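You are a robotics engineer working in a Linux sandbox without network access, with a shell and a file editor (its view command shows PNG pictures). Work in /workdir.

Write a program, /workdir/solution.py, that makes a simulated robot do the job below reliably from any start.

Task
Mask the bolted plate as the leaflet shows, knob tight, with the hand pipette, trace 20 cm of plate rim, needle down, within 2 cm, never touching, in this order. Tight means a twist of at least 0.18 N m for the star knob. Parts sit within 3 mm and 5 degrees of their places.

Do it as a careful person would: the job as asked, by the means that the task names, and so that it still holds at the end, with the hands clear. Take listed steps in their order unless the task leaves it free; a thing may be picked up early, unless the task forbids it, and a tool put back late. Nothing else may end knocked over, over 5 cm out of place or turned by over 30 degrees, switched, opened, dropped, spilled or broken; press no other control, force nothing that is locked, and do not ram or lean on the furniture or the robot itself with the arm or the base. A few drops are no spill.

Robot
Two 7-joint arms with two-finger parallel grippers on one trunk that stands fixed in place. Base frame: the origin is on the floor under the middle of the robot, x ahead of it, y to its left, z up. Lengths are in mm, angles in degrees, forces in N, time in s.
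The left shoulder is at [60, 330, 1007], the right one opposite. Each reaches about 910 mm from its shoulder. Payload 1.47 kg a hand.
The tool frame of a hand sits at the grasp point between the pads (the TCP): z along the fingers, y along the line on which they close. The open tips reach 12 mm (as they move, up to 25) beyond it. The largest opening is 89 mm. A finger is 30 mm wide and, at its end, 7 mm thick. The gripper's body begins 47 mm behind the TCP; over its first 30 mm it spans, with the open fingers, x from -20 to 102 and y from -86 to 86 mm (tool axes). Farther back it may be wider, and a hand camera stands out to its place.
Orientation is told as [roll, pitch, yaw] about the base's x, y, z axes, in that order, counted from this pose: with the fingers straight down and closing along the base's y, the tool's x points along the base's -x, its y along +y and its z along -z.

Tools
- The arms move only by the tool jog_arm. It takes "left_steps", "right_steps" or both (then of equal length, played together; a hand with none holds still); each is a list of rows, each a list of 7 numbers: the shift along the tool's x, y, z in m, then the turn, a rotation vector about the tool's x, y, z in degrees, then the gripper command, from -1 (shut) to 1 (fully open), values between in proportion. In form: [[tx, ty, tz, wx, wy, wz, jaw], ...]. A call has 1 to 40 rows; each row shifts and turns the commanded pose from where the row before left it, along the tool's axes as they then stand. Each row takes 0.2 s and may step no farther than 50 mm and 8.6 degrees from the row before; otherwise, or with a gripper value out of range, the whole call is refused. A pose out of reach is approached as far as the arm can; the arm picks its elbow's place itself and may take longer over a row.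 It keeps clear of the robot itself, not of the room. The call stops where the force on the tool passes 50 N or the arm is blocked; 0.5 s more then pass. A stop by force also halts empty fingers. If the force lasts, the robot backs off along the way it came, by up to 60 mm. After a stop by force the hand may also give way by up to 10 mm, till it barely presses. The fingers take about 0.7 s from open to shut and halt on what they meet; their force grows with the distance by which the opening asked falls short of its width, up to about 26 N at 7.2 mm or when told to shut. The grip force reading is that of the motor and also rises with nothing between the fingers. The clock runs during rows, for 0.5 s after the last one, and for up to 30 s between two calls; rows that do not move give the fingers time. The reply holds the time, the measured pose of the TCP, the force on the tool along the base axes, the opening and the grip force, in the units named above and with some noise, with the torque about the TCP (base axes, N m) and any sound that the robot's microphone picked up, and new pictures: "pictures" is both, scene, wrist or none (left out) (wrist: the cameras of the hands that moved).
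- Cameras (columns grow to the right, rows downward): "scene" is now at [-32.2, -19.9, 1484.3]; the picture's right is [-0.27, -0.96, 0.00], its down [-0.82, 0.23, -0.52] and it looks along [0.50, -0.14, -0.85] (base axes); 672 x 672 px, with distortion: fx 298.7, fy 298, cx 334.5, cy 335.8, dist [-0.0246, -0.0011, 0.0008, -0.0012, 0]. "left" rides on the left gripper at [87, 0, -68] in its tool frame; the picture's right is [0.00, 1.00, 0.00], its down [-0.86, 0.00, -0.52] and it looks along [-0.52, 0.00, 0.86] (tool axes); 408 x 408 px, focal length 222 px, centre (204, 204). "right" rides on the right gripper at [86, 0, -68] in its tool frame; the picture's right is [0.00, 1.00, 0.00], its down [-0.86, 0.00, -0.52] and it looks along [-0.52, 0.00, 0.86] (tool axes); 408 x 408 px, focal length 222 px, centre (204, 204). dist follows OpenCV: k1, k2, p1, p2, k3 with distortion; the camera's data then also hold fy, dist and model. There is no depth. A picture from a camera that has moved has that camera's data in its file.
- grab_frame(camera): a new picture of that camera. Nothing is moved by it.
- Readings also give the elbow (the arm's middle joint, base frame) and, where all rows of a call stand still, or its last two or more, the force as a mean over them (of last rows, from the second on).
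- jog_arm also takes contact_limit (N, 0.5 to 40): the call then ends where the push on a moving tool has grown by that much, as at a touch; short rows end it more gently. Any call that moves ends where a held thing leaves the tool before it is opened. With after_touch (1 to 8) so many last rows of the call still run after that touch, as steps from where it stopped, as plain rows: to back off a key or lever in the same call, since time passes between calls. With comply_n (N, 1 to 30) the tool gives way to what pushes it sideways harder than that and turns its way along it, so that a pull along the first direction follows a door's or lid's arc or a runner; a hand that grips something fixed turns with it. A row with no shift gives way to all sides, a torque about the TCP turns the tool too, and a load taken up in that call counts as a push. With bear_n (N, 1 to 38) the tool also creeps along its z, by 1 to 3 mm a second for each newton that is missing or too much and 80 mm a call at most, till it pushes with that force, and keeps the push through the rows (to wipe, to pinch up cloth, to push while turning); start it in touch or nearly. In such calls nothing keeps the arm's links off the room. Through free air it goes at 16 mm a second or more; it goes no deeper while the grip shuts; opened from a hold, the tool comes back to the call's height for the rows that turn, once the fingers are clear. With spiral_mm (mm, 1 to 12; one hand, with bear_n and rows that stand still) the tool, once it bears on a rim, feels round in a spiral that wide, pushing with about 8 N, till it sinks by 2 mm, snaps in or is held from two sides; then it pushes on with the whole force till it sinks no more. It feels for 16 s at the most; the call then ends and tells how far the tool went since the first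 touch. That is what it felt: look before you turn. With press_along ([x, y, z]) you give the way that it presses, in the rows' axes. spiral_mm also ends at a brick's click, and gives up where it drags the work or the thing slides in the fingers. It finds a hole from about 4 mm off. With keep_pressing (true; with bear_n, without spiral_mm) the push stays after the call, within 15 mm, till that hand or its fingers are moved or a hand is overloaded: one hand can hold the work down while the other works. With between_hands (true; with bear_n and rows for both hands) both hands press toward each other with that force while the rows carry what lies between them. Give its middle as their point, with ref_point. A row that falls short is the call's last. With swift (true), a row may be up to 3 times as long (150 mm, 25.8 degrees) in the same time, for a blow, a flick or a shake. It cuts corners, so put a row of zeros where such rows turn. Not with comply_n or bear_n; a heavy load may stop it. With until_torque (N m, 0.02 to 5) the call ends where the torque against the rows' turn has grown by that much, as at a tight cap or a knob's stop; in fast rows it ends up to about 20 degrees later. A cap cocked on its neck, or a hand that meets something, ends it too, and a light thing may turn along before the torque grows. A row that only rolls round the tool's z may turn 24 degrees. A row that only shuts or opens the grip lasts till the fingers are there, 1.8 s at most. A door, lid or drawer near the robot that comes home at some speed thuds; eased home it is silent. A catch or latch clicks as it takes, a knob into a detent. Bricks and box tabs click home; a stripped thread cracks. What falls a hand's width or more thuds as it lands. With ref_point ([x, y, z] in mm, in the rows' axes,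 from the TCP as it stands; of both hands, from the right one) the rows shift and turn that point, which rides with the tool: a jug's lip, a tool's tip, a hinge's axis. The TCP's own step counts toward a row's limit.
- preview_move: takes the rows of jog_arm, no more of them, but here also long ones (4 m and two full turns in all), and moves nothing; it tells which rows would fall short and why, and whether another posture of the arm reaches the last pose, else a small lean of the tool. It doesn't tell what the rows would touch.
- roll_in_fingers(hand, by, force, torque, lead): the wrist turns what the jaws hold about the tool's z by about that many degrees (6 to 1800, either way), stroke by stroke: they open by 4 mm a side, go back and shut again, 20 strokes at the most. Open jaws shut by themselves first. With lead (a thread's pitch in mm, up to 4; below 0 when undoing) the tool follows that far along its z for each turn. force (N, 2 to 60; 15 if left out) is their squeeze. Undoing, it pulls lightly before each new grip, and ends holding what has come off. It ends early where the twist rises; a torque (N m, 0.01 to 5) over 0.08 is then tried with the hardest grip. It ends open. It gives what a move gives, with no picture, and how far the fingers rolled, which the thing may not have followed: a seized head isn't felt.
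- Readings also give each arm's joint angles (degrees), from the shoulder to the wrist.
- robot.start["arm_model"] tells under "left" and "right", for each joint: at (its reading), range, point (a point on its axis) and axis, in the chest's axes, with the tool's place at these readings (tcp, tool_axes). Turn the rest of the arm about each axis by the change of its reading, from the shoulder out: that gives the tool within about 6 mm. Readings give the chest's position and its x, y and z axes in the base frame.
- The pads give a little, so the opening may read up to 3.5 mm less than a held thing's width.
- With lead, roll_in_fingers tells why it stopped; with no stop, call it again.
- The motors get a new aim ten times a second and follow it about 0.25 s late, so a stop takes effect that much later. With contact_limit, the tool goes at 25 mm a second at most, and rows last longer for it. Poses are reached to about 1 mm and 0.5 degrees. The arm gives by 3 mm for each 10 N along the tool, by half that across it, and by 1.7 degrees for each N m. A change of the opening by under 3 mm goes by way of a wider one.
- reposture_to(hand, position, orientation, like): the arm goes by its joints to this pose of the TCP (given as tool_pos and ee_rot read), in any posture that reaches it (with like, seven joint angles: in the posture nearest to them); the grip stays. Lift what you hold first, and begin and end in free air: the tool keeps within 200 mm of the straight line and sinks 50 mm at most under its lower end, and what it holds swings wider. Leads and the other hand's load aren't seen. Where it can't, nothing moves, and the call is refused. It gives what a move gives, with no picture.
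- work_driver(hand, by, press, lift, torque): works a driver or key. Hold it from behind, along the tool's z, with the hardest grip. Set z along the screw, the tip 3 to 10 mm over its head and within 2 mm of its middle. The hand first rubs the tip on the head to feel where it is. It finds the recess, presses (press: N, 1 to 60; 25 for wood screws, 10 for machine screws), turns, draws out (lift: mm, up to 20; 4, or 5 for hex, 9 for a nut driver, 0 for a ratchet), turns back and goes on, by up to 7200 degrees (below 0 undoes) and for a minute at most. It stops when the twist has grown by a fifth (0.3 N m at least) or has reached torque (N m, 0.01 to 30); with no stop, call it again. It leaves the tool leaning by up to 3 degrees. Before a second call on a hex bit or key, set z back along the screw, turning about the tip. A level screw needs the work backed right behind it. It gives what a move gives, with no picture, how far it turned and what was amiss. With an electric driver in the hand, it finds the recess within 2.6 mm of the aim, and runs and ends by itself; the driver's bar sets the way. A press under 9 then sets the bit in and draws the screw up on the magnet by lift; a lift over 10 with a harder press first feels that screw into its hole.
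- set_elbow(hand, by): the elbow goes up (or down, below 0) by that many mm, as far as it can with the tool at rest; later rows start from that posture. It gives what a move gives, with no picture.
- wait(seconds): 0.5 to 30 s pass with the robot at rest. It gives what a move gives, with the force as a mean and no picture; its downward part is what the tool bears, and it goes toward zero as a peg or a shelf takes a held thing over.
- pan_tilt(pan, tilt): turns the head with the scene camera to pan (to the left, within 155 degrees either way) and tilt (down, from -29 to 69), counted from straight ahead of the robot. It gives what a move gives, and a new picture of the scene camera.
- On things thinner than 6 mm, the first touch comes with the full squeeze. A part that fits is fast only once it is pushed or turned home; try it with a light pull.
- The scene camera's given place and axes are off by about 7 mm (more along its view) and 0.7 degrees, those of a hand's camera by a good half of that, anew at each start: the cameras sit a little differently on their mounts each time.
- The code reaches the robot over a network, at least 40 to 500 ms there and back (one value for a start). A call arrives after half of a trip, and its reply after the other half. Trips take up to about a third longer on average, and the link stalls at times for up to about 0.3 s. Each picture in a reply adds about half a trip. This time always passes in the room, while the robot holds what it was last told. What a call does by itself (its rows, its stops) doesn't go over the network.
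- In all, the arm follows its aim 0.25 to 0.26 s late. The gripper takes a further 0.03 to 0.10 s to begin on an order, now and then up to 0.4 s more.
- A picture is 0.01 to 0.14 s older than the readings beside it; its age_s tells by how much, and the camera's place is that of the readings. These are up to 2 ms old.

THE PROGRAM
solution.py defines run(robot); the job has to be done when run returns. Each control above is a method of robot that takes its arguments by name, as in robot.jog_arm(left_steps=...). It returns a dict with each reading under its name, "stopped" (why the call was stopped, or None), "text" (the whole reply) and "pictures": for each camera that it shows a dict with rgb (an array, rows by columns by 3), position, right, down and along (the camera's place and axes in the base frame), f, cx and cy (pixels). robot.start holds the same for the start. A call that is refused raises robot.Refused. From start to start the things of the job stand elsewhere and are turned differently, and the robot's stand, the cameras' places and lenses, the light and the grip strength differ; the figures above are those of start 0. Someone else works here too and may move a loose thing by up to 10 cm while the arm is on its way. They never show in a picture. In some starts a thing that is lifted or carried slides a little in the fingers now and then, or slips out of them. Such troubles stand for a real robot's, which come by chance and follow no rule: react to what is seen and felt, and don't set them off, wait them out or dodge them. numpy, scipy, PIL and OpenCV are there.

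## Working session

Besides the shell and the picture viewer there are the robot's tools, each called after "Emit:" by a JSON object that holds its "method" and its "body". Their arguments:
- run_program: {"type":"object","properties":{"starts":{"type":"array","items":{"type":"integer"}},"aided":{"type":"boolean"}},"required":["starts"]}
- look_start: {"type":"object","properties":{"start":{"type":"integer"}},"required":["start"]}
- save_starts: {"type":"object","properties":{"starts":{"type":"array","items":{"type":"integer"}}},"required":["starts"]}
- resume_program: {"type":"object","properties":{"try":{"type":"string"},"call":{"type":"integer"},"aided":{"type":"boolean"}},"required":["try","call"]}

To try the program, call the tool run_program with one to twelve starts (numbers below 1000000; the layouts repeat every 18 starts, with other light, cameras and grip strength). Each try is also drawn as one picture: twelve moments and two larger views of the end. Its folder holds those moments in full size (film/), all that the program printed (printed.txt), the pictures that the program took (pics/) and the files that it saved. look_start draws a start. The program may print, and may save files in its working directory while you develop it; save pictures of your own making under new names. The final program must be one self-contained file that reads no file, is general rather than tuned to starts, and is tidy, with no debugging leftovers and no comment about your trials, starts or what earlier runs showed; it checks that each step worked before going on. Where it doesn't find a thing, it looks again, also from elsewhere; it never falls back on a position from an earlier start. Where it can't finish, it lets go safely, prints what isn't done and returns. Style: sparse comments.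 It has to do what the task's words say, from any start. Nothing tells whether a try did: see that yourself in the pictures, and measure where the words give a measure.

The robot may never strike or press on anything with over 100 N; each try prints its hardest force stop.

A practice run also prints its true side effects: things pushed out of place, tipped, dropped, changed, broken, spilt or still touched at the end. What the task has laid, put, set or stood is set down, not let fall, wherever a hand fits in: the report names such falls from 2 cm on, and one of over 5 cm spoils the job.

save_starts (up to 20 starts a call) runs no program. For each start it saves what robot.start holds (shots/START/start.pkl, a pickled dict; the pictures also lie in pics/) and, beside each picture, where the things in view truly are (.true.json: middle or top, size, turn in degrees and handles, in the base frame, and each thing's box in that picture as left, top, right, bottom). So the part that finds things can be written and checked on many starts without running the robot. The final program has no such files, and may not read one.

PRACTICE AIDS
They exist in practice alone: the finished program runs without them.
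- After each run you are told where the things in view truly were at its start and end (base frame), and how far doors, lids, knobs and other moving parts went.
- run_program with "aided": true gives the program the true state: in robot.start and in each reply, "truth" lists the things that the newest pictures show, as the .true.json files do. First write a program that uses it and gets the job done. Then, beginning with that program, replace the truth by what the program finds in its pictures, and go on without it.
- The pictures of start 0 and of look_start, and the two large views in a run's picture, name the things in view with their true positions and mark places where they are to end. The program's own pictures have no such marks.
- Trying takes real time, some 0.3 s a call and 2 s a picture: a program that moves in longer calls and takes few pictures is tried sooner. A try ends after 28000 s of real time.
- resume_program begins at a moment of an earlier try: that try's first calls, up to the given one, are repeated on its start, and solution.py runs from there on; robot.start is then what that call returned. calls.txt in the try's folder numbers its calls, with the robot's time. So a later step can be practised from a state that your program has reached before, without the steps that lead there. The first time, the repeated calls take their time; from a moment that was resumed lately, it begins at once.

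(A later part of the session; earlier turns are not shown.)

```bash
cd /workdir && ls && wc -l src/*.py && cat dev/build.sh && cat dev/x1.py && cat dev/wrap.py
```

```text
dev
pics
runs
shots
solution.py
src
start0
  109 src/a_geometry.py
  196 src/b_models.py
  252 src/c_vision.py
  193 src/d_arm.py
  151 src/e_bench.py
  547 src/f_job.py
 1448 total
cd /workdir; if [ "$1" = final ]; then cat src/*.py | grep -v "# DEV$" > solution.py; else cat src/*.py dev/wrap.py $1 > solution.py; fi; python3 -c "import solution"; rm -rf __pycache__

def _run(robot):
    job = Job(robot); job.survey(); rng = np.random.default_rng(int(robot.start['left_tool_pos'][0]))
    def spill(part, share, place):
        arm = job.fetch(part, place); a = arm.pose
        goal = arm.plate @ place @ shift(z=80) @ inv(arm.grip) if place is not None else arm.plate @ shift(100, -100, 150) @ HELD
        s0, s1 = arm.stance(a), arm.stance(goal); s = s0 + (s1 - s0) * share; s[3:] = s0[3:]
        s[2] = max(s0[2] + 25 + 40 * share, 880 * (share > .3)); job.travel(arm, arm.pose_at(s))
        arm.load = None; arm.opening = 60; arm.jog([[2, 0, 0, 0, 0, 0]] * 5); robot.wait(seconds=2)
        at = arm.pose[:3, 3]; name = part.name.split()[-1]
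        robot.grab_frame(camera='scene'); t0 = robot.truth
        job.travel(arm, job.viewpoint(arm, at * [1, 1, 0] + [0, 0, 750], 170)); arm.look()
        ts = [t for t in (robot.truth + t0) if name in t['name'] and (name != 'bung' or (t['size'][0] < 24.5) == (part is RED) or True) and all(norm(t['centre'] - c) > 4 for c in known)]
        if not ts: note('DROP', part.name, at, 'lost'); return
        t = min(ts, key=lambda t: norm(t['centre'] - at)); known.append(np.array(t['centre']))
        note('DROP', part.name, at, t['centre'], 'tilt', t['tilt'], 'yaw', t['yaw'])
        for twist in (-100, 0, 100):
            p = job.viewpoint(arm, t['centre'] + rng.normal(size=3) * 5, 70, twist)
            if p is not None: job.travel(arm, p); arm.look()
        note('END')
        job.bench.fitted.append((part, shift(*t['centre'])))
    robot.grab_frame(camera='scene'); known = [np.array(t['centre']) for t in robot.truth if 'bung' in t['name']]
    job.fit_disc()
    spill(KNOB, rng.choice([.1, .8, .9]), STUD @ shift(z=KNOB_SEAT))
    for n, share in enumerate((0, .9, .1, .7, .25, 0, 1, .2, .6)):
        try: spill(RED if n < 5 else GREEN, share, RINGS[n])
        except Trouble as e: note('AGAIN', e)
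    spill(PIPETTE, rng.choice([.1, .6, 1]), None)
    job.overlook()


# ---- development wrapper ----
import pickle as _pickle, time as _time
np.set_printoptions(suppress=True, linewidth=200, precision=1)
_run = run
class _Proxy:
    def __init__(s, r): s.r = r; s.start = r.start; s.Refused = r.Refused; s.n = 0; s.st = dict(r.start); s.log = open('log.txt', 'w'); s.truth = None
    def __getattr__(s, name):
        def f(**k):
            o = getattr(s.r, name)(**k); s.st.update(o)
            if name == 'grab_frame':
                c = k['camera']; s.truth = o.get('truth')
                _pickle.dump(dict(pic=o['pictures'][c], truth=o.get('truth'), st={a: b for a, b in s.st.items() if a not in ('pictures', 'truth', 'text')}), open(f'v_{s.n:03d}_{c}.pkl', 'wb'))
                print('PIC', s.n, c, file=s.log); s.n += 1
            else:
                h = k.get('hand') or ('left' if 'left_steps' in k else 'right')
                rows = k.get(h + '_steps', [])
                print(name, h[0], len(rows), {a: b for a, b in k.items() if 'steps' not in a and a != 'hand'} or '', 't', s.st['time_s'], s.st[h + '_tool_pos'], s.st[h + '_ee_rot'], 'F', s.st[h + '_force'], 'gap', s.st[h + '_finger_gap'], 'q', [round(q) for q in s.st[h + '_joint angles']], o.get('heard') or '', o.get('stopped') or '', file=s.log)
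            s.log.flush()
            return o
        return f
def run(robot):
    global PROXY
    PROXY = _Proxy(robot); t = _time.process_time()
    try: _run(PROXY)
    except Trouble as e: print('TROUBLE', e)
    finally: print('cpu', round(_time.process_time() - t), 'sim', PROXY.st['time_s'], 'pics', PROXY.n)
def note(*a):
    print(f"[{PROXY.n}]", *a, file=PROXY.log); PROXY.log.flush()
def _true(part, near):
    t = [t for t in PROXY.truth or [] if part.name.split()[-1] in t['name']]
    return min(t, key=lambda t: norm(t['centre'] - near)) if t else None
_MID = dict(disc=[0, 0, 11], knob=[0, 0, 11.5], bung=[0, 0, 6], pipette=[-48.5, 0, 0])
def check(tag, part, pose, *a):
    c = carry(pose, _MID[part.name.split()[-1]]); t = _true(part, c)
    note(' ', tag, part.name, c, t and f"err {c - t['centre']}", *[round(x, 1) for x in a])
def held(arm, fit):
    m = _MID[arm.load.name.split()[-1]]; c = carry(arm.pose @ arm.grip, m); t = _true(arm.load, c)
    d = difference(arm.pose @ arm.grip, fit.pose)
    if arm.load is PIPETTE and t and t['tilt'] < 30:
        e = carry(arm.plate, rim(np.arange(0, 360, 0.25), 1.3)); tip = carry(fit.pose, NEEDLE_TIP); k = norm(e - tip, axis=1).argmin()
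        note('   needle', tip, 'to edge', tip - e[k], 'true foot', t['foot_top_z'][0])
    note('  gauge', d[[0, 2, 4]], round(fit.borne, 2), 'gap', arm.gap, t and f"true {(arm.pose @ arm.grip)[:3, :3].T @ (t['centre'] - c)} tilt {t['tilt']} vs {np.degrees(np.arccos(np.clip((arm.pose @ arm.grip)[2, 2 if arm.load is not PIPETTE else 0], -1, 1))):.1f}")
```

```bash
cd /workdir && cat src/f_job.py
```

```text
# The job

Plan = namedtuple("Plan", "cost arm pose")
KNOB_TWIST = 0.3
TRACE_LENGTH = 280.0
NEEDLE_OUT, NEEDLE_UP = 7.0, 8.5


def cheapest(plans):
    return min(plans, key=lambda plan: plan.cost, default=Plan(np.inf, None, None))


def effort(arm, pose, opening, obstacles):
    """The cost of coming in along the tool to a pose; infinite if the hand does not fit."""
    cost = arm.strain(pose) + arm.strain(pose @ shift(z=-HOVER))
    if cost == np.inf:
        return cost
    blades, rest = (min(clearance(obstacles, carry(pose @ shift(z=-back), points), enough)
                        for back in (0, 20, 45))
                    for points, enough in zip(hand_clouds(round(opening)), (12, 20)))
    if blades < 2 or rest < 4:
        return np.inf
    return cost + (12 - blades) ** 2 / 15 + (20 - rest) ** 2 / 25


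class Job:
    def __init__(self, robot):
        self.rig = Rig(robot)
        self.arms = [Arm(self.rig, side) for side in ("left", "right")]
        self.active = self.arms[1]
        self.bench = Bench()
        self.origins = {}
        self.strays = {}
        self.head_mount = np.eye(4)
        self.glances = itertools.cycle([(-45, 52), (15, 52), (-15, 40)])

    @property
    def ready(self):
        return [arm for arm in self.arms if arm.plate is not None]

    def other(self, arm):
        return self.arms[arm is self.arms[0]]

    # Getting about

    def fly(self, arm, goal, stride=40.0):
        """Goes up as far as needed, across and down to a pose."""
        arm.straighten()
        start, end = arm.stance(arm.pose), arm.stance(goal)
        obstacles = None if self.bench.plate is None else self.bench.obstacles()
        for height in self.bench.height + np.arange(0, 361, 20):
            start[2], end[2] = max(start[2], height), max(end[2], height)
            poses = arm.sweep(start, end)
            if obstacles and all(clearance(obstacles, arm.cloud(pose), 30) == 30 for pose in poses):
                break
        arm.move(*poses, goal, stride=stride)

    def park(self, arm):
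        parking = arm.pose_at((380, arm.sign * 65, ALOFT, 0, 0, 0))
        if distance(arm.pose, parking) > 30:
            self.fly(arm, parking)

    def travel(self, arm, goal, stride=40.0):
        self.park(self.other(arm))
        self.active = arm
        self.fly(arm, goal, stride)

    # Looking

    def overlook(self):
        for arm in self.arms:
            self.park(arm)
        view = View(self.rig.picture("scene"), self.head_mount)
        return view.without([solid for arm in self.arms for solid in arm.solids()])

    def viewpoint(self, arm, target, away, twist=0, outward=0, leftward=0):
        """A pose from which the hand's camera sees a point."""
        bearing = heading(target - arm.shoulder)
        obstacles = self.bench.obstacles()
        for extra, farther in itertools.product((0, -10, -20, -30), (0, 40, 80)):
            pose = (shift(*target) @ turn(z=bearing) @ turn(-leftward, outward + extra)
                    @ turn(z=twist) @ shift(z=away + farther) @ HELD)
            if arm.strain(pose) < 6 and clearance(obstacles, arm.cloud(pose), 40) == 40:
                return pose
        return None

    def tour(self, arm, target, away, angles):
        """Pictures of a point from several sides; none if most of these are out of reach."""
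        stations = [self.viewpoint(arm, target, away, *angle) for angle in angles]
        stations = [pose for pose in stations if pose is not None]
        views = []
        for pose in stations if len(stations) > 0.6 * len(angles) else ():
            self.travel(arm, pose)
            views.append(arm.look())
        return views

    def calibrate(self, arm):
        """Measures the plate, and the mount of a hand's camera, from several sides."""
        views = self.tour(arm, carry(self.bench.plate, [70, 0, 45]), 135,
                          ((-110, 0, 0), (-50, -25, 0), (0, 0, 22), (50, 0, -22), (110, 0, 0)))
        if not views:
            return
        for plate in search(views[:1], PLATE, self.bench.height, around(self.bench.plate[:3, 3], 70), 2):
            fit = fit_outline(views, PLATE, plate, (10, 10, 3, 0, 0, 4), (4, 4, 4, 0.5, 0.5, 0.5),
                              reaches=(12, 8, 5, 3, 2))
            note('calib', arm.side, round(fit.borne, 2), fit.pose[:3, 3], round(heading(fit.pose[:, 0]), 2), difference(np.eye(4), fit.mount))  # DEV
            if fit.borne > 0.6:
                arm.mount = arm.mount @ fit.mount
                arm.plate = self.bench.plate = fit.pose
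                return

    def survey(self):
        view = self.overlook()
        if not self.bench.find_fixtures(view):
            pan, tilt = next(self.glances)
            self.rig.call("pan_tilt", pan=pan, tilt=tilt)
            raise Trouble("the plate was not found")
        rough = self.bench.plate
        for arm in self.arms:
            self.calibrate(arm)
        if not self.ready:
            raise Trouble("the plate could not be measured")
        mount = inv(view.pose) @ self.bench.plate @ inv(rough) @ view.pose
        self.head_mount = mount @ fit_outline([View(view.picture, mount)], PLATE, self.bench.plate,
                                              (0,) * 6, (8, 8, 15, 0.7, 0.7, 0.7), (3, 2)).mount
        view = View(view.picture, self.head_mount)
        self.bench.find_furniture(view)
        seen = self.bench.notice(view, self.bench.top)
        self.bench.rack = [carry(pose, RACK_PATCH) for pose in seen[RED] + seen[GREEN]]

    def inspect(self, point, away, twists=(0,)):
        """Pictures of a point from the nearer hand."""
        for arm in sorted(self.ready, key=lambda arm: norm(point - arm.shoulder)
                          - 200 * (arm is self.active)):
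            views = self.tour(arm, point, away, [[twist] for twist in twists])
            if views:
                return views
        return []

    def spots(self, near):
        """Places round the plate, the nearest to a point first."""
        spots = carry(self.bench.plate, polar(360, np.array([75, 112, -112, -75, 45, -45]), 0))
        return sorted(spots, key=lambda spot: norm(spot - near))

    def locate(self, part):
        """Finds a resting part with a hand's camera, looking ever wider for it."""
        def leads():
            yield from [pose[:3, 3] for pose in self.bench.loose[part]]
            self.bench.notice(self.overlook(), self.bench.top)
            yield from [pose[:3, 3] for pose in self.bench.loose[part]]
            yield from self.spots(carry(self.bench.plate, [0, -900 if part.colour == "black" else 900, 0]))

        for point in leads():
            for view in self.inspect(point, 170):
                if self.bench.notice(view, around(point, 220))[part]:
                    return
        raise Astray(part, self.bench.plate[:3, 3], "was not found")

    def locate_fallen(self, part, near):
        """Finds the pose of a part that may lie anyhow, looking ever wider for it."""
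        def leads():
            yield np.r_[near[:2], self.bench.floor(near)]
            pose = self.bench.spot_fallen([self.overlook()], part, self.bench.top)
            yield from [] if pose is None else [pose[:3, 3]]
            yield carry(self.bench.plate, [30, 0, 30])
            yield from self.spots(near)

        def find(point, away, radius):
            views = self.inspect(point, away, (-100, 0, 100))
            return self.bench.spot_fallen(views, part, around(point, radius)) if views else None

        self.bench.forget(part, near)
        for point in leads():
            pose = find(point, 160, 200)
            if pose is not None:
                pose = find(pose[:3, 3], 70 if part.handle else 130, 30)
            note('fallen', part.name, point, pose is not None and pose[:3, [3, 2]].T.ravel() * [1, 1, 1, 100, 100, 100])  # DEV
            if pose is not None:
                return pose
        raise Trouble(f"the {part.name} was not found again")

    # Handling

    def plan_seat(self, arm, part, seat, grip):
        """The best way to turn a part for its seat."""
        obstacles = self.bench.obstacles()
        seats = [seat @ turn(z=spin) for spin in part.spins]
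        return cheapest(Plan(effort(arm, pose @ inv(grip), part.width + 10, obstacles), arm, pose)
                        for pose in seats)

    def plan_home(self, arm, part, grip):
        """The best way to set a part down where it was; the knob may also go where the disc was."""
        return cheapest(self.plan_seat(arm, part, pose, grip) for kind, pose in self.origins.items()
                        if kind is part or (kind, part) == (DISC, KNOB))

    def plan_grasp(self, part, pose, hold, errands, spins=None):
        obstacles = self.bench.obstacles(but=pose)
        plans = []
        for spin, lean in itertools.product(spins or part.spins, part.leans):
            grasp = pose @ turn(z=spin) @ turn(x=lean) @ inv(hold.grip)
            tilt = np.degrees(np.arccos(np.clip(-grasp[2, 2], -1, 1)))
            if tilt > 60:
                continue
            lowest = min(carry(grasp, hand_clouds(round(gap))[0])[:, 2].min()
                         for gap in (hold.width, hold.opening))
            grasp = grasp @ shift(z=min(lowest - self.bench.height - 4, 0))
            plans += [Plan(effort(arm, grasp, hold.opening, obstacles) + errand + (lean / 8) ** 2
                           + (tilt / 15) ** 2 + 3 * (arm is not self.active), arm, grasp)
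                      for arm, errand in errands.items() if errand < np.inf]
        return cheapest(plans)

    def fetch(self, part, seat=None):
        """Gets a part into a hand that can take it to its seat on the plate."""
        errands = {arm: 0 if seat is None else
                   self.plan_seat(arm, part, arm.plate @ seat, part.hold.grip).cost for arm in self.ready}
        arm = next((arm for arm in self.arms if arm.load is part), None)
        if arm is None and part in self.strays:
            arm = self.retrieve(part, errands)
        if arm is not None and not upright(arm.grip):
            self.put_back(self.hand_over(arm))
            arm = None
        return arm or self.pick(part, errands)

    def pick(self, part, errands):
        """Picks up a part that rests as it should."""
        sure = part.colour != "black"
        for _ in range(5):
            if not (sure and self.bench.loose[part]):
                self.locate(part)
            plans = [(self.plan_grasp(part, pose, part.hold, errands), pose)
                     for pose in self.bench.loose[part]]
            (cost, arm, grasp), pose = min(plans, key=lambda entry: entry[0].cost)
            sure = cost < np.inf
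            note('plan', part.name, arm and arm.side, round(cost, 1), pose[:3, 3], arm and arm.stance(grasp))  # DEV
            if not sure:
                continue
            arm.opening = part.opening
            self.travel(arm, grasp @ shift(z=-HOVER))
            seen = self.bench.notice(arm.look(), around(pose[:3, 3], 150))[part]
            sure = bool(seen)
            seen = [other for other in seen if distance(other, pose) < 12]
            if not seen:
                continue
            pose = seen[0]
            planned = heading((inv(pose) @ grasp)[:, 0])
            spin = min(part.spins, key=lambda spin: abs(wrap(spin - planned)))
            cost, _, grasp = self.plan_grasp(part, pose, part.hold, {arm: 0}, [spin])
            check('seen', part, pose, cost)  # DEV
            if cost < np.inf and self.grasp(arm, part, pose, grasp, part.hold):
                self.origins[part] = arm.source
                self.lift(arm)
                return arm
        raise Astray(part, pose[:3, 3], "could not be picked up")

    def retrieve(self, part, errands):
        """Picks up a part that has gone astray, by whichever hold its pose allows."""
        pose = self.locate_fallen(part, self.strays.pop(part))
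        relays = {arm: self.plan_home(self.other(arm), part, part.hold.grip).cost for arm in self.ready}
        plans = [(self.plan_grasp(part, pose, hold, errands if upright(hold.grip) else relays), hold)
                 for hold in (part.hold, *part.makeshifts)]
        (cost, arm, grasp), hold = min(plans, key=lambda entry: entry[0].cost)
        note('plan stray', part.name, arm and arm.side, [round(plan.cost, 1) for plan, _ in plans], arm and arm.stance(grasp))  # DEV
        if cost < np.inf:
            arm.opening = hold.opening
            self.travel(arm, grasp @ shift(z=-HOVER))
            if self.grasp(arm, part, pose, grasp, hold):
                self.origins.setdefault(part, arm.source)
                self.lift(arm)
                return arm
        raise Astray(part, pose[:3, 3], "could not be picked up again")

    def grasp(self, arm, part, pose, grasp, hold):
        """Goes down on a part and grips it, unless it has been moved meanwhile."""
        arm.move(grasp @ shift(z=-HOVER + 10), stride=10)
        if not arm.follow([grasp @ shift(z=-8), grasp], 5, contact_limit=6):
            fit = refine(arm.look(), part, pose, (6, 6, 0) if upright(hold.grip) else (0.2, 0.2, 0.2))
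            miss = (inv(arm.pose) @ fit.pose)[:3, 3] - hold.grip[:3, 3]
            check('close', part, fit.pose, 100 * fit.borne, *miss)  # DEV
            hold = hold._replace(grip=shift(miss[0], 0, miss[2]) @ hold.grip)
            if fit.borne > 0.4 and norm(miss[:2]) < 4 and arm.clutch(part, hold):
                arm.source = arm.pose @ arm.grip
                self.bench.forget(part, pose[:3, 3])
                return True
        note('grasp failed', arm.gap)  # DEV
        arm.back_off()
        return False

    def hand_over(self, giver):
        """Passes a part in a makeshift hold to the other hand, which takes it upright."""
        part, taker = giver.load, self.other(giver)
        hold = part.hold._replace(grip=shift(z=5) @ part.hold.grip)
        plans = []
        for ahead, lean, twist in itertools.product((420, 480), (35, 50, 70, 90), range(-120, 121, 30)):
            offer = shift(ahead, 0, ALOFT - 80) @ turn(x=-giver.sign * lean) @ turn(z=twist) @ HELD
            hand = cKDTree(giver.cloud(offer, loaded=False))
            for spin in part.spins:
                grasp = offer @ giver.grip @ turn(z=spin) @ inv(hold.grip)
                slant = 2 * (1 + offer[2, 2]) ** 2 + 2 * (1 + grasp[2, 2]) ** 2
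                cost = giver.strain(offer) + effort(taker, grasp, hold.opening, hand) + slant
                plans.append(Plan(cost, taker, (offer, spin)))
        cost, _, (offer, spin) = cheapest(plans)
        if cost == np.inf:
            self.put_back(giver)
            raise Astray(part, giver.source[:3, 3], "cannot be passed to the other hand")
        self.travel(giver, offer, 25)
        self.gauge(giver)
        grasp = giver.pose @ giver.grip @ turn(z=spin) @ inv(hold.grip)
        note('handover', round(cost, 1), spin, giver.stance(offer), taker.stance(grasp))  # DEV
        taker.opening = hold.opening
        self.fly(taker, grasp @ shift(z=-2 * HOVER))
        taker.move(grasp @ shift(z=-25), stride=15)
        met = not taker.follow([grasp @ shift(z=-6), grasp], 4, contact_limit=6)
        taker.look(), giver.look()  # DEV
        if met and taker.clutch(part, hold):
            taker.source = giver.source
            giver.release()
        for arm in (taker, giver):
            arm.back_off(80)
        if giver.load:
            raise Trouble(f"the other hand missed the {part.name}")
        return taker

    def lift(self, arm):
        """Raises the load, going away from the plate if the rim is in the way."""
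        obstacles = self.bench.obstacles()
        first = arm.pose @ shift(z=-14)
        outward = heading(first[:3, 3] - self.bench.plate[:3, 3])

        def path(away):
            aside = shift(*polar(away, outward, 0)) @ first
            return [first] + [shift(z=z) @ aside for z in range(0, 91, 10)]

        away = max((0, 15, 30, 45), key=lambda away: min(
            clearance(obstacles, arm.cloud(pose), 12) for pose in path(away)[1:]))
        arm.move(*path(away)[:6], stride=12)

    def gauge(self, arm):
        """Measures where the load sits between the fingers, in case it has slid."""
        fit = fit_held(arm.look(), arm.load, arm.pose @ arm.grip)
        held(arm, fit)  # DEV
        change = difference(arm.pose @ arm.grip, fit.pose)
        if fit.borne > 0.4 and (norm(change[:3]) > 2 or norm(change[3:]) > 2.5):
            arm.grip = inv(arm.pose) @ fit.pose

    def present(self, arm, place, stand_off):
        """Brings the load to just over its seat, and returns the seat as the load is turned."""
        cost, _, seat = self.plan_seat(arm, arm.load, arm.plate @ place, arm.grip)
        if cost == np.inf:
            raise Trouble(f"there is no room to put the {arm.load.name} in")
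        self.travel(arm, arm.bringing(seat @ shift(z=stand_off + 35)))
        self.gauge(arm)
        for _ in range(3):
            for extra in (8, 3, 0):
                arm.move(arm.bringing(seat @ shift(z=stand_off + extra)), stride=4, contact_limit=10)
            miss = (inv(seat) @ arm.pose @ arm.grip)[:2, 3]
            note('  lined', miss)  # DEV
            if norm(miss) < 0.8:
                break
        return seat

    def press(self, arm, seat, depth, force):
        """Goes in to a height over the seat or to a touch, and returns the height reached."""
        arm.follow([arm.bringing(seat @ shift(z=depth))], 1.5, contact_limit=force)
        note('  press', force, (inv(seat) @ arm.pose @ arm.grip)[:3, 3], self.rig.sounds[-1:], arm.pose[:3, :3].T @ arm.reading('force'))  # DEV
        return arm.height_over(seat)

    def feel_in(self, arm, seat, force, width):
        arm.jog(np.zeros((3, 6)), bear_n=force, spiral_mm=width)
        note('  feel', (inv(seat) @ arm.pose @ arm.grip)[:3, 3], self.rig.sounds[-1:])  # DEV
        return arm.height_over(seat)

    def withdraw(self, arm, seat, why):
        arm.move(arm.bringing(seat @ shift(z=arm.height_over(seat) + HOVER)), stride=8)
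        raise Trouble(why)

    def leave(self, arm, part, seat):
        """Lets go, backs off, and makes sure that the part sits in its place."""
        def seated(view):
            fit = refine(view, part, seat, (0.3, 0.3, 5))
            note('  left', part.name, round(fit.borne, 2), (inv(seat) @ fit.pose)[:3, 3])  # DEV
            return fit.borne > 0.5 and distance(fit.pose, seat) < 3.5

        arm.release()
        arm.back_off()
        if self.rig.popped or not (seated(arm.look())
                                   or any(map(seated, self.inspect(seat[:3, 3], 110, (-70, 0, 70))))):
            raise Astray(part, seat[:3, 3], "does not sit in its place")
        self.bench.fitted.append((part, seat))

    def put_back(self, arm):
        """Sets the load down in its own place if it can, or else where it was picked up."""
        part = arm.load
        cost, _, home = self.plan_home(arm, part, arm.grip)
        home = home if cost < np.inf else arm.source
        self.travel(arm, arm.bringing(shift(z=HOVER) @ home), 25)
        self.gauge(arm)
        for height in (25, 18):
            arm.move(arm.bringing(shift(z=height) @ home), stride=8)
        arm.follow([arm.bringing(shift(z=-8) @ home)], 1.5, contact_limit=5)
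        note('  put', (arm.pose @ arm.grip - home)[:3, 3])  # DEV
        self.bench.loose[part].append(home)
        arm.release()
        arm.back_off()

    # The steps

    def fit_disc(self):
        place = STUD @ shift(z=DISC_SEAT)
        arm = self.fetch(DISC, place)
        seat = self.present(arm, place, STUD_TOP - DISC_SEAT + 4)
        height = self.press(arm, seat, -8, 5)
        if height > 12:
            self.feel_in(arm, seat, 8, 5)
            height = self.press(arm, seat, -8, 5)
        if height > 12:
            self.withdraw(arm, seat, "the disc did not go down the stud")
        self.leave(arm, DISC, seat)

    def fit_knob(self):
        place = STUD @ shift(z=KNOB_SEAT)
        arm = self.fetch(KNOB, place)
        seat = self.present(arm, place, STUD_TOP - KNOB_SEAT + 4)
        start = THREAD_START - KNOB_SEAT
        height = self.press(arm, seat, start - 6, 8)
        if height > start + 2.5:
            height = self.feel_in(arm, seat, 8, 4)
        if height > start + 5.5:
            self.withdraw(arm, seat, "the knob did not find the thread")
        square = seat @ shift(z=start) @ inv(KNOB.hold.grip)
        if norm(difference(arm.pose, square)) > 3.5:
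            arm.release()
            arm.move(square, stride=4)
        arm.load, arm.grip = None, KNOB.hold.grip
        stopped = arm.roll(1200, lead=THREAD_PITCH, torque=KNOB_TWIST)
        if "torque" not in stopped or arm.height_over(seat) > 4:
            arm.roll(-1200, lead=-THREAD_PITCH)
            if arm.gap < KNOB.width + 3:
                arm.clutch(KNOB, KNOB.hold)
            self.withdraw(arm, seat, "the knob did not run home")
        self.leave(arm, KNOB, seat)

    def fit_bung(self, part, ring):
        arm = self.fetch(part, ring)
        seat = self.present(arm, ring, 14)
        self.rig.sounds.clear()
        height = self.press(arm, seat, -3, 9)
        if not self.rig.clicked and height > 2:
            self.feel_in(arm, seat, 10, 4)
        if not self.rig.clicked:
            self.press(arm, seat, -8, 16)
        if not self.rig.clicked:
            self.withdraw(arm, seat, "a bung did not click")
        self.leave(arm, part, seat)

    def plan_trace(self, arm):
        """Poses of the pipette that lead its needle along a stretch of the rim.

        The hand points along the rim as well as it can: a pipette that tips between the fingers
        then swings its needle along the rim, and not into it.
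        """
        obstacles = self.bench.obstacles()
        tips = carry(arm.plate, rim(np.arange(-125, 126, 2.5), NEEDLE_OUT, NEEDLE_UP))
        tangents = heading(-arm.sign * gaussian_filter1d(tips, 4, axis=0, order=1, mode="nearest").T)
        lengths = np.r_[0, np.cumsum(norm(np.diff(tips, axis=0), axis=1))]
        hand = carry(inv(arm.grip), hand_clouds(round(arm.gap))[1][::3])
        bulk = np.vstack([hand, PIPETTE.cloud[PIPETTE.cloud[:, 0] > -100][::5]])
        plans = []
        for slant in range(-60, 61, 15):
            poses = [shift(*tip) @ turn(z=tangent + slant) @ turn(y=-90) @ shift(*-NEEDLE_TIP)
                     for tip, tangent in zip(tips, tangents)]
            costs = np.repeat([arm.strain(arm.bringing(pose))
                               + (40 - clearance(obstacles, carry(pose, bulk), 40)) ** 2 / 40
                               for pose in poses[::2]], 2)
            for first, last in enumerate(np.searchsorted(lengths, lengths + TRACE_LENGTH)):
                if last < len(poses):
                    cost = costs[first:last + 1].max() + (slant / 20) ** 2
                    plans.append(Plan(cost, arm, poses[first:last + 1]))
        note('trace', cheapest(plans).cost, [carry(cheapest(plans).pose[i], NEEDLE_TIP) for i in (0, -1)], [round(heading(-cheapest(plans).pose[i][:, 2])) for i in (0, -1)])  # DEV
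        cost, _, poses = cheapest(plans)
        if cost == np.inf:
            self.put_back(arm)
            raise Trouble("the rim is out of reach")
        return poses

    def trace(self):
        arm = self.fetch(PIPETTE)
        poses = self.plan_trace(arm)
        edge = carry(arm.plate, rim(np.arange(0, 360, 0.5)))
        self.travel(arm, arm.bringing(shift(z=40) @ poses[0]), 25)
        self.gauge(arm)
        farthest = 0.0
        for first in range(0, len(poses), 5):
            arm.move(*map(arm.bringing, poses[first:first + 5]), stride=10)
            self.gauge(arm)
            farthest = max(farthest, norm(edge - carry(arm.pose @ arm.grip, NEEDLE_TIP), axis=1).min())
        arm.move(shift(z=45) @ arm.pose, stride=15)
        note('traced', farthest)  # DEV
        if farthest > 17:
            raise Trouble("the needle strayed from the rim")

    def return_pipette(self):
        arm = self.fetch(PIPETTE)
        self.put_back(arm)
        fit = refine(arm.look(), PIPETTE, self.origins[PIPETTE])
        note('  left pipette', round(fit.borne, 2), (inv(self.origins[PIPETTE]) @ fit.pose)[:3, 3])  # DEV
        if fit.borne < 0.4:
            self.locate(PIPETTE)
            if distance(self.bench.loose[PIPETTE][0], self.origins[PIPETTE]) > 25:
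                raise Trouble("the pipette is not back in its place")

    def persevere(self, action, tries=5):
        for tried in range(1, tries + 1):
            try:
                return action()
            except Trouble as trouble:
                note('AGAIN', trouble)  # DEV
                if isinstance(trouble, Astray):
                    self.strays[trouble.part] = trouble.point
                if tried == tries:
                    raise
                print(f"Trying again: {trouble}.")

    def finish(self):
        for arm in self.arms:
            with suppress(Trouble):
                if arm.load:
                    self.put_back(arm)
        for arm in self.arms:
            with suppress(Trouble):
                self.park(arm)


def run(robot):
    job = Job(robot)
    steps = [("find the plate", job.survey), ("put the disc on", job.fit_disc),
             ("tighten the knob", job.fit_knob)]
    for number, ring in enumerate(RINGS):
        part = RED if number < COUNTS[RED] else GREEN
        steps.append((f"click a {part.name} into ring {number + 1}", partial(job.fit_bung, part, ring)))
    steps += [("trace the rim", job.trace), ("put the pipette back", job.return_pipette)]
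    try:
        while steps:
            job.persevere(steps[0][1])
            del steps[0]
    except Trouble as trouble:
        print(f"Stopped: {trouble}. Not done: {', '.join(name for name, _ in steps)}.")
    job.finish()
```

```bash
cd /workdir && cat src/a_geometry.py src/b_models.py
```

```text
"""Masks the seat plate as its leaflet shows, then traces its rim with the pipette.

Lengths are in mm, angles in degrees, and a pose is a 4 x 4 matrix in the base frame.
"""
import itertools
import re
from collections import namedtuple
from contextlib import suppress
from dataclasses import dataclass
from functools import cached_property, lru_cache, partial

import cv2
import numpy as np
from numpy.linalg import inv, norm
from scipy.interpolate import CubicSpline, RBFInterpolator
from scipy.ndimage import gaussian_filter1d, map_coordinates
from scipy.optimize import least_squares
from scipy.spatial import ConvexHull, cKDTree
from scipy.spatial.transform import Rotation


class Trouble(Exception):
    """A step did not work."""


class Astray(Trouble):
    """A part is not where it should be, and was last known near a point."""

    def __init__(self, part, point, why):
        super().__init__(f"the {part.name} {why}")
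        self.part, self.point = part, point


# Geometry

def shift(x=0.0, y=0.0, z=0.0):
    pose = np.eye(4)
    pose[:3, 3] = x, y, z
    return pose


def turn(x=0.0, y=0.0, z=0.0):
    pose = np.eye(4)
    pose[:3, :3] = cv2.Rodrigues(np.radians([x, y, z], dtype=float))[0]
    return pose


def step(six):
    return shift(*six[:3]) @ turn(*six[3:])


def difference(a, b):
    """The shift and turn that lead from pose a to pose b, in the axes of a."""
    d = inv(a) @ b
    return np.r_[d[:3, 3], Rotation.from_matrix(d[:3, :3]).as_rotvec(degrees=True)]


def distance(a, b):
    return norm(a[:3, 3] - b[:3, 3])


def carry(pose, points):
    return np.asarray(points, float) @ pose[:3, :3].T + pose[:3, 3]


def swing(axis):
    """The least turn that takes z to this direction."""
    pivot = np.cross([0, 0, 1.0], axis)
    angle = np.degrees(np.arctan2(norm(pivot), axis[2]))
    return turn(*(pivot * angle / max(norm(pivot), 1e-9)))


def heading(vector):
    return np.degrees(np.arctan2(vector[1], vector[0]))


def wrap(angle):
    return (angle + 180) % 360 - 180


def polar(radius, angle, z):
    radius, angle, z = np.broadcast_arrays(radius, np.radians(angle), z)
    return np.stack([radius * np.cos(angle), radius * np.sin(angle), z], -1)


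def circle(radius, z, count):
    return polar(radius, np.arange(count) * 360 / count, z)


def drum(radius, bottom, top, top_radius=None, sides=32):
    return np.vstack([circle(radius, bottom, sides), circle(top_radius or radius, top, sides)])


def grid(xs, ys, zs):
    return np.array(list(itertools.product(xs, ys, zs)), float)


def skin(solids, spacing=5.0):
    """Points spread over the faces of convex solids."""
    points = []
    for solid in solids:
        for a, b, c in solid[ConvexHull(solid).simplices]:
            count = int(max(norm(b - a), norm(c - a), norm(c - b)) / spacing) + 2
            u, v = np.mgrid[0:1:count * 1j, 0:1:count * 1j].reshape(2, -1, 1)
            points.append(a + u * (b - a) + u * v * (c - b))
    points = np.vstack(points)
    return points[np.unique((points / spacing).round(), axis=0, return_index=True)[1]]


# The things

TABLE = 740.0
WORKSPACE = np.array([(120, -950), (1020, -950), (1020, 700), (120, 700)], float)
HELD = turn(x=180)
TONES = {"brass": (0.5, 0.5, -1), "blue": (-0.5, -0.5, 1), "red": (1, -1.2, 0.2),
         "green": (-0.5, 1, -0.5), "black": (-0.1, -0.8, -0.1)}

Hold = namedtuple("Hold", "grip width opening")


@dataclass(eq=False)
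class Part:
    """A kind of thing, in its own axes, with z up as it rests."""
    name: str
    colour: str
    solids: list            # the convex pieces that have this colour
    inside: np.ndarray      # points that show this colour
    around: np.ndarray      # points that do not
    contrast: float
    yaws: tuple = (0,)
    rest: float = 0.0       # height of the origin over the table
    extras: tuple = ()      # pieces of other colours
    width: float = 0.0      # finger gap when it is held
    opening: float = 0.0
    grip_height: float = 0.0
    spins: tuple = tuple(range(0, 360, 15))
    leans: tuple = (0,)
    handle: tuple = ()      # height and width of a piece that leaves room for a second hand
    tumbles: tuple = ()     # how it may lie after a fall, as turns about its z, y and x
    faces: tuple = ()       # pieces that stand out against the rest when it is held
    play: tuple = (0.3, 0, 3, 0, 4, 0)  # how far a picture may move it between the fingers

    @cached_property
    def cloud(self):
        return skin([*self.solids, *self.extras])

    @cached_property
    def middle(self):
        return shift(z=(self.cloud[:, 2].min() + self.cloud[:, 2].max()) / 2)

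    @property
    def hold(self):
        return Hold(shift(z=self.grip_height) @ HELD, self.width, self.opening)

    @property
    def makeshifts(self):
        """Holds by the edge of the pads, for when it lies on its side or upside down."""
        if not self.handle:
            return []
        height, width = self.handle
        return [Hold(shift(11 * np.sign(pitch), 0, 19) @ turn(y=pitch) @ shift(z=-height),
                     width, width + 14) for pitch in (0, -40, 40, -60, 60, -76, 76, -90, 90)]


def upright(grip):
    return grip[2, 2] < -0.7


def tumbles(tilts):
    return ((0, 0, 0), (0, 180, 0), *itertools.product(range(0, 360, 45), tilts, [0]))


def bung(colour, stem, flange):
    plug = np.vstack([drum(stem - 3, -10.7, -6, stem), circle(stem - 0.5, 0, 32)])
    return Part(colour + " bung", colour, [drum(stem, 2, 21, stem - 0.25), drum(flange, 0, 2), plug],
                circle(4, 10, 4), circle(23, 8, 8), 0.25, rest=16, width=2 * stem - 0.5,
                opening=2 * stem + 16, grip_height=29.5, handle=(1, 2 * flange - 0.5),
                tumbles=tumbles([104]))


def along_x(solid):
    return carry(turn(y=90), solid)


def ring_poses():
    rings = []
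    for x, y, z, a, b in [(113.0, 0, 43.3, -0.433, 0), (104.0, 52.7, 43.5, -0.398, -0.129),
                          (78.0, 97.7, 43.8, -0.291, -0.226), (132.1, 99.3, 65.2, -0.902, -0.447),
                          (13.8, 184.1, 66.5, -0.082, -0.425)]:
        rings += [shift(x, side * y, z) @ swing([a, side * b, 1]) for side in (1, -1)[:1 + (y > 0)]]
    return rings


def rim_profile():
    """Radius and height of the rim over the angle from the plate's back."""
    half = np.array([
        [0, 15, 30, 45, 60, 75, 90, 105, 120, 130, 140, 150, 160, 170, 180],
        [172.3, 178.4, 191.3, 204.1, 217.3, 229.2, 236.9, 239.8, 247.5, 249.5, 230.9, 199.1, 176.1,
         149.9, 143.1],
        [100.4, 97.7, 92.4, 87.9, 81.9, 77.3, 75.2, 72.8, 68.0, 60.2, 46.8, 32.2, 43.2, 61.2, 72.3],
    ]).T
    whole = np.vstack([half[:0:-1] * [-1, 1, 1], half])
    return CubicSpline(whole[:, 0], whole[:, 1:], bc_type="periodic")


def rim(angles, outward=0.0, upward=0.0):
    radius, height = RIM(angles).T
    return polar(radius + outward, angles, height + upward)


def bowl(points):
    radius, height = RIM(np.degrees(np.arctan2(points[:, 1], points[:, 0]))).T
    share = np.clip((norm(points[:, :2], axis=1) - 85) / (radius - 93), 0, 1)
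    return 30 + (height + 3 - 30) * share ** 1.5


def dish_profile():
    """Height of the plate's upper face over its x and y."""
    known = np.vstack([circle(85, 30, 18), rim(np.arange(0, 360, 15), -8, 4),
                       *(carry(ring, circle(24, -2, 10)) for ring in RINGS)])
    rest = RBFInterpolator(known[:, :2], known[:, 2] - bowl(known), kernel="linear")
    return lambda points: bowl(points) + rest(points[:, :2])


def plate_cloud():
    edge = rim(np.arange(0, 360, 1.2), 2.4)
    face = (np.linspace(0.1, 1, 45)[:, None, None] * edge[:, :2]).reshape(-1, 2)
    stud = carry(STUD, skin([drum(4, 30, STUD_TOP, sides=8)]))
    return np.vstack([np.c_[face, DISH(face)], edge, stud])


def hand_solids(gap):
    """The fingers, and the rest of the hand, as convex pieces in the tool frame."""
    half = gap / 2
    tip = np.sqrt(55 ** 2 - (half - 8.2) ** 2) - 30.1
    knee = [np.interp(gap, (0, 14, 30, 44, 89), values)
            for values in ((53, 59, 66, 72, 86), (-39, -41.5, -45.5, -50, -71))]
    blade = [(half, tip), (half + 7, tip), (half + 13, tip - 10), (half + 13, tip - 40),
             (half, tip - 40)]
    link = [(half + 4, tip - 40), (half + 16, tip - 45), knee, (50, -91), (20, -60)]
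    fingers = [np.array([(x, side * y, z) for y, z in section for x in (-breadth, breadth)])
               for section, breadth in ((blade, 15), (link, 7.5)) for side in (1, -1)]
    body = [grid((-35, 35), (-55, 55), (-47, -140)), grid((35, 112), (-16, 16), (-64, -100)),
            grid((-57, -32), (-25, 25), (-80, -122)), drum(45, -140, -290, sides=12)]
    return fingers, body


@lru_cache
def hand_clouds(gap):
    """Points on the finger blades, and on the rest of the hand."""
    fingers, body = hand_solids(gap)
    return skin(fingers[:2], 4), np.vstack([skin(fingers[2:]), skin(body, 12)])


STUD = shift(x=1.7)
STUD_TOP, DISC_SEAT, KNOB_SEAT = 71.3, 33.0, 55.0
THREAD_START, THREAD_PITCH = 63.0, 1.25
RINGS = ring_poses()
RIM = rim_profile()
DISH = dish_profile()
PLATE_CLOUD = plate_cloud()
PLATE_HULL = np.vstack([rim(np.arange(0, 360, 5), 5, 3), circle(120, 15, 12)])
BOARD = turn(y=27)
EASEL = np.vstack([carry(BOARD, grid([-12], (-222, 222), (0, 305))), grid([193], (-222, 222), [0])])
EASEL_CLOUD = skin([EASEL], 12)
RACK_PATCH = skin([drum(29, -9, -8)], 4)
NEEDLE_TIP = np.array([-151.5, 0, 0])
CONE, BESIDE_CONE = grid(range(-115, -44, 10), [0], [4]), grid(range(-115, -60, 8), (-26, 26), [-10])

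PLATE = Part("plate", "brass", [carry(ring, drum(14, -1.7, 0)) for ring in RINGS],
             np.vstack([carry(ring, circle(10, 0, 4)) for ring in RINGS]),
             np.vstack([carry(ring, circle(23, 0, 4)) for ring in RINGS]), 0.12,
             yaws=tuple(range(0, 360, 5)))
LEAFLET = Part("leaflet", "white", [EASEL],
               carry(BOARD, np.vstack([grid([0], (-198, 198), range(20, 290, 50)),
                                       grid([0], range(-180, 181, 40), (12, 285))])),
               carry(BOARD, np.vstack([grid([0], (-222, 222), range(20, 290, 50)),
                                       grid([0], range(-180, 181, 40), (-14, 311))])), 0.2,
               yaws=tuple(range(-48, 49, 4)))
DISC = Part("disc", "blue", [drum(74, 0, 2, sides=96)], circle(64, 2, 16), circle(86, 2, 16), 0.4,
            extras=(drum(16, 2, 22),), width=31, opening=54, grip_height=30,
            tumbles=((0, 0, 0), *itertools.product(range(0, 360, 90), [22], [0])),
            play=(2, 0, 3, 0, 4, 0))
KNOB = Part("knob", "black",
            [drum(16.6, 12.4, 21.6), *(drum(6.66, 12.4, 21.6, sides=16) + lobe
                                       for lobe in circle(12.13, 0, 6))],
            circle(10, 18, 6), circle(30, 14, 10), 0.3, extras=(drum(8, 0, 12.4),),
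            width=33.6, opening=54, grip_height=33, spins=tuple(range(0, 360, 60)),
            handle=(4, 15.5), tumbles=((30, 0, 0), (30, 180, 0), *tumbles([70])))
RED, GREEN = bung("red", 7, 11.4), bung("green", 8.5, 12.8)
PIPETTE = Part("pipette", "black",
               [np.vstack([grid((-26.5, 53.5), (-y, y), (-z, z))
                           for y, z in ((17, 12), (15.4, 15.4), (12, 17))])],
               grid(range(-20, 46, 13), (-12, 12), (-12, 12)),
               np.vstack([grid(range(-20, 46, 22), (-36, 36), [0]), grid([74], (-8, 8), [0]), CONE]),
               0.4, yaws=tuple(range(0, 360, 8)), rest=17,
               extras=(grid((-53, -26.5), (-17, 17), (-17, 17)), along_x(drum(10, -119, -53)),
                       along_x(drum(0.5, NEEDLE_TIP[0], -119, 5))),
               width=34, opening=50, grip_height=12, spins=(0,),
               leans=(0, -8, 8, -15, 15, -22, 22, -30, 30),
               tumbles=tuple(itertools.product([0], (0, -18, 18), (0, -35, 35))),
               faces=(grid((-26.5, 53.5), (-15, 15), (16.9, 17)),), play=(2, 0, 1, 0, 2, 0))
COUNTS = {DISC: 1, PIPETTE: 1, KNOB: 1, RED: 5, GREEN: 4}
```

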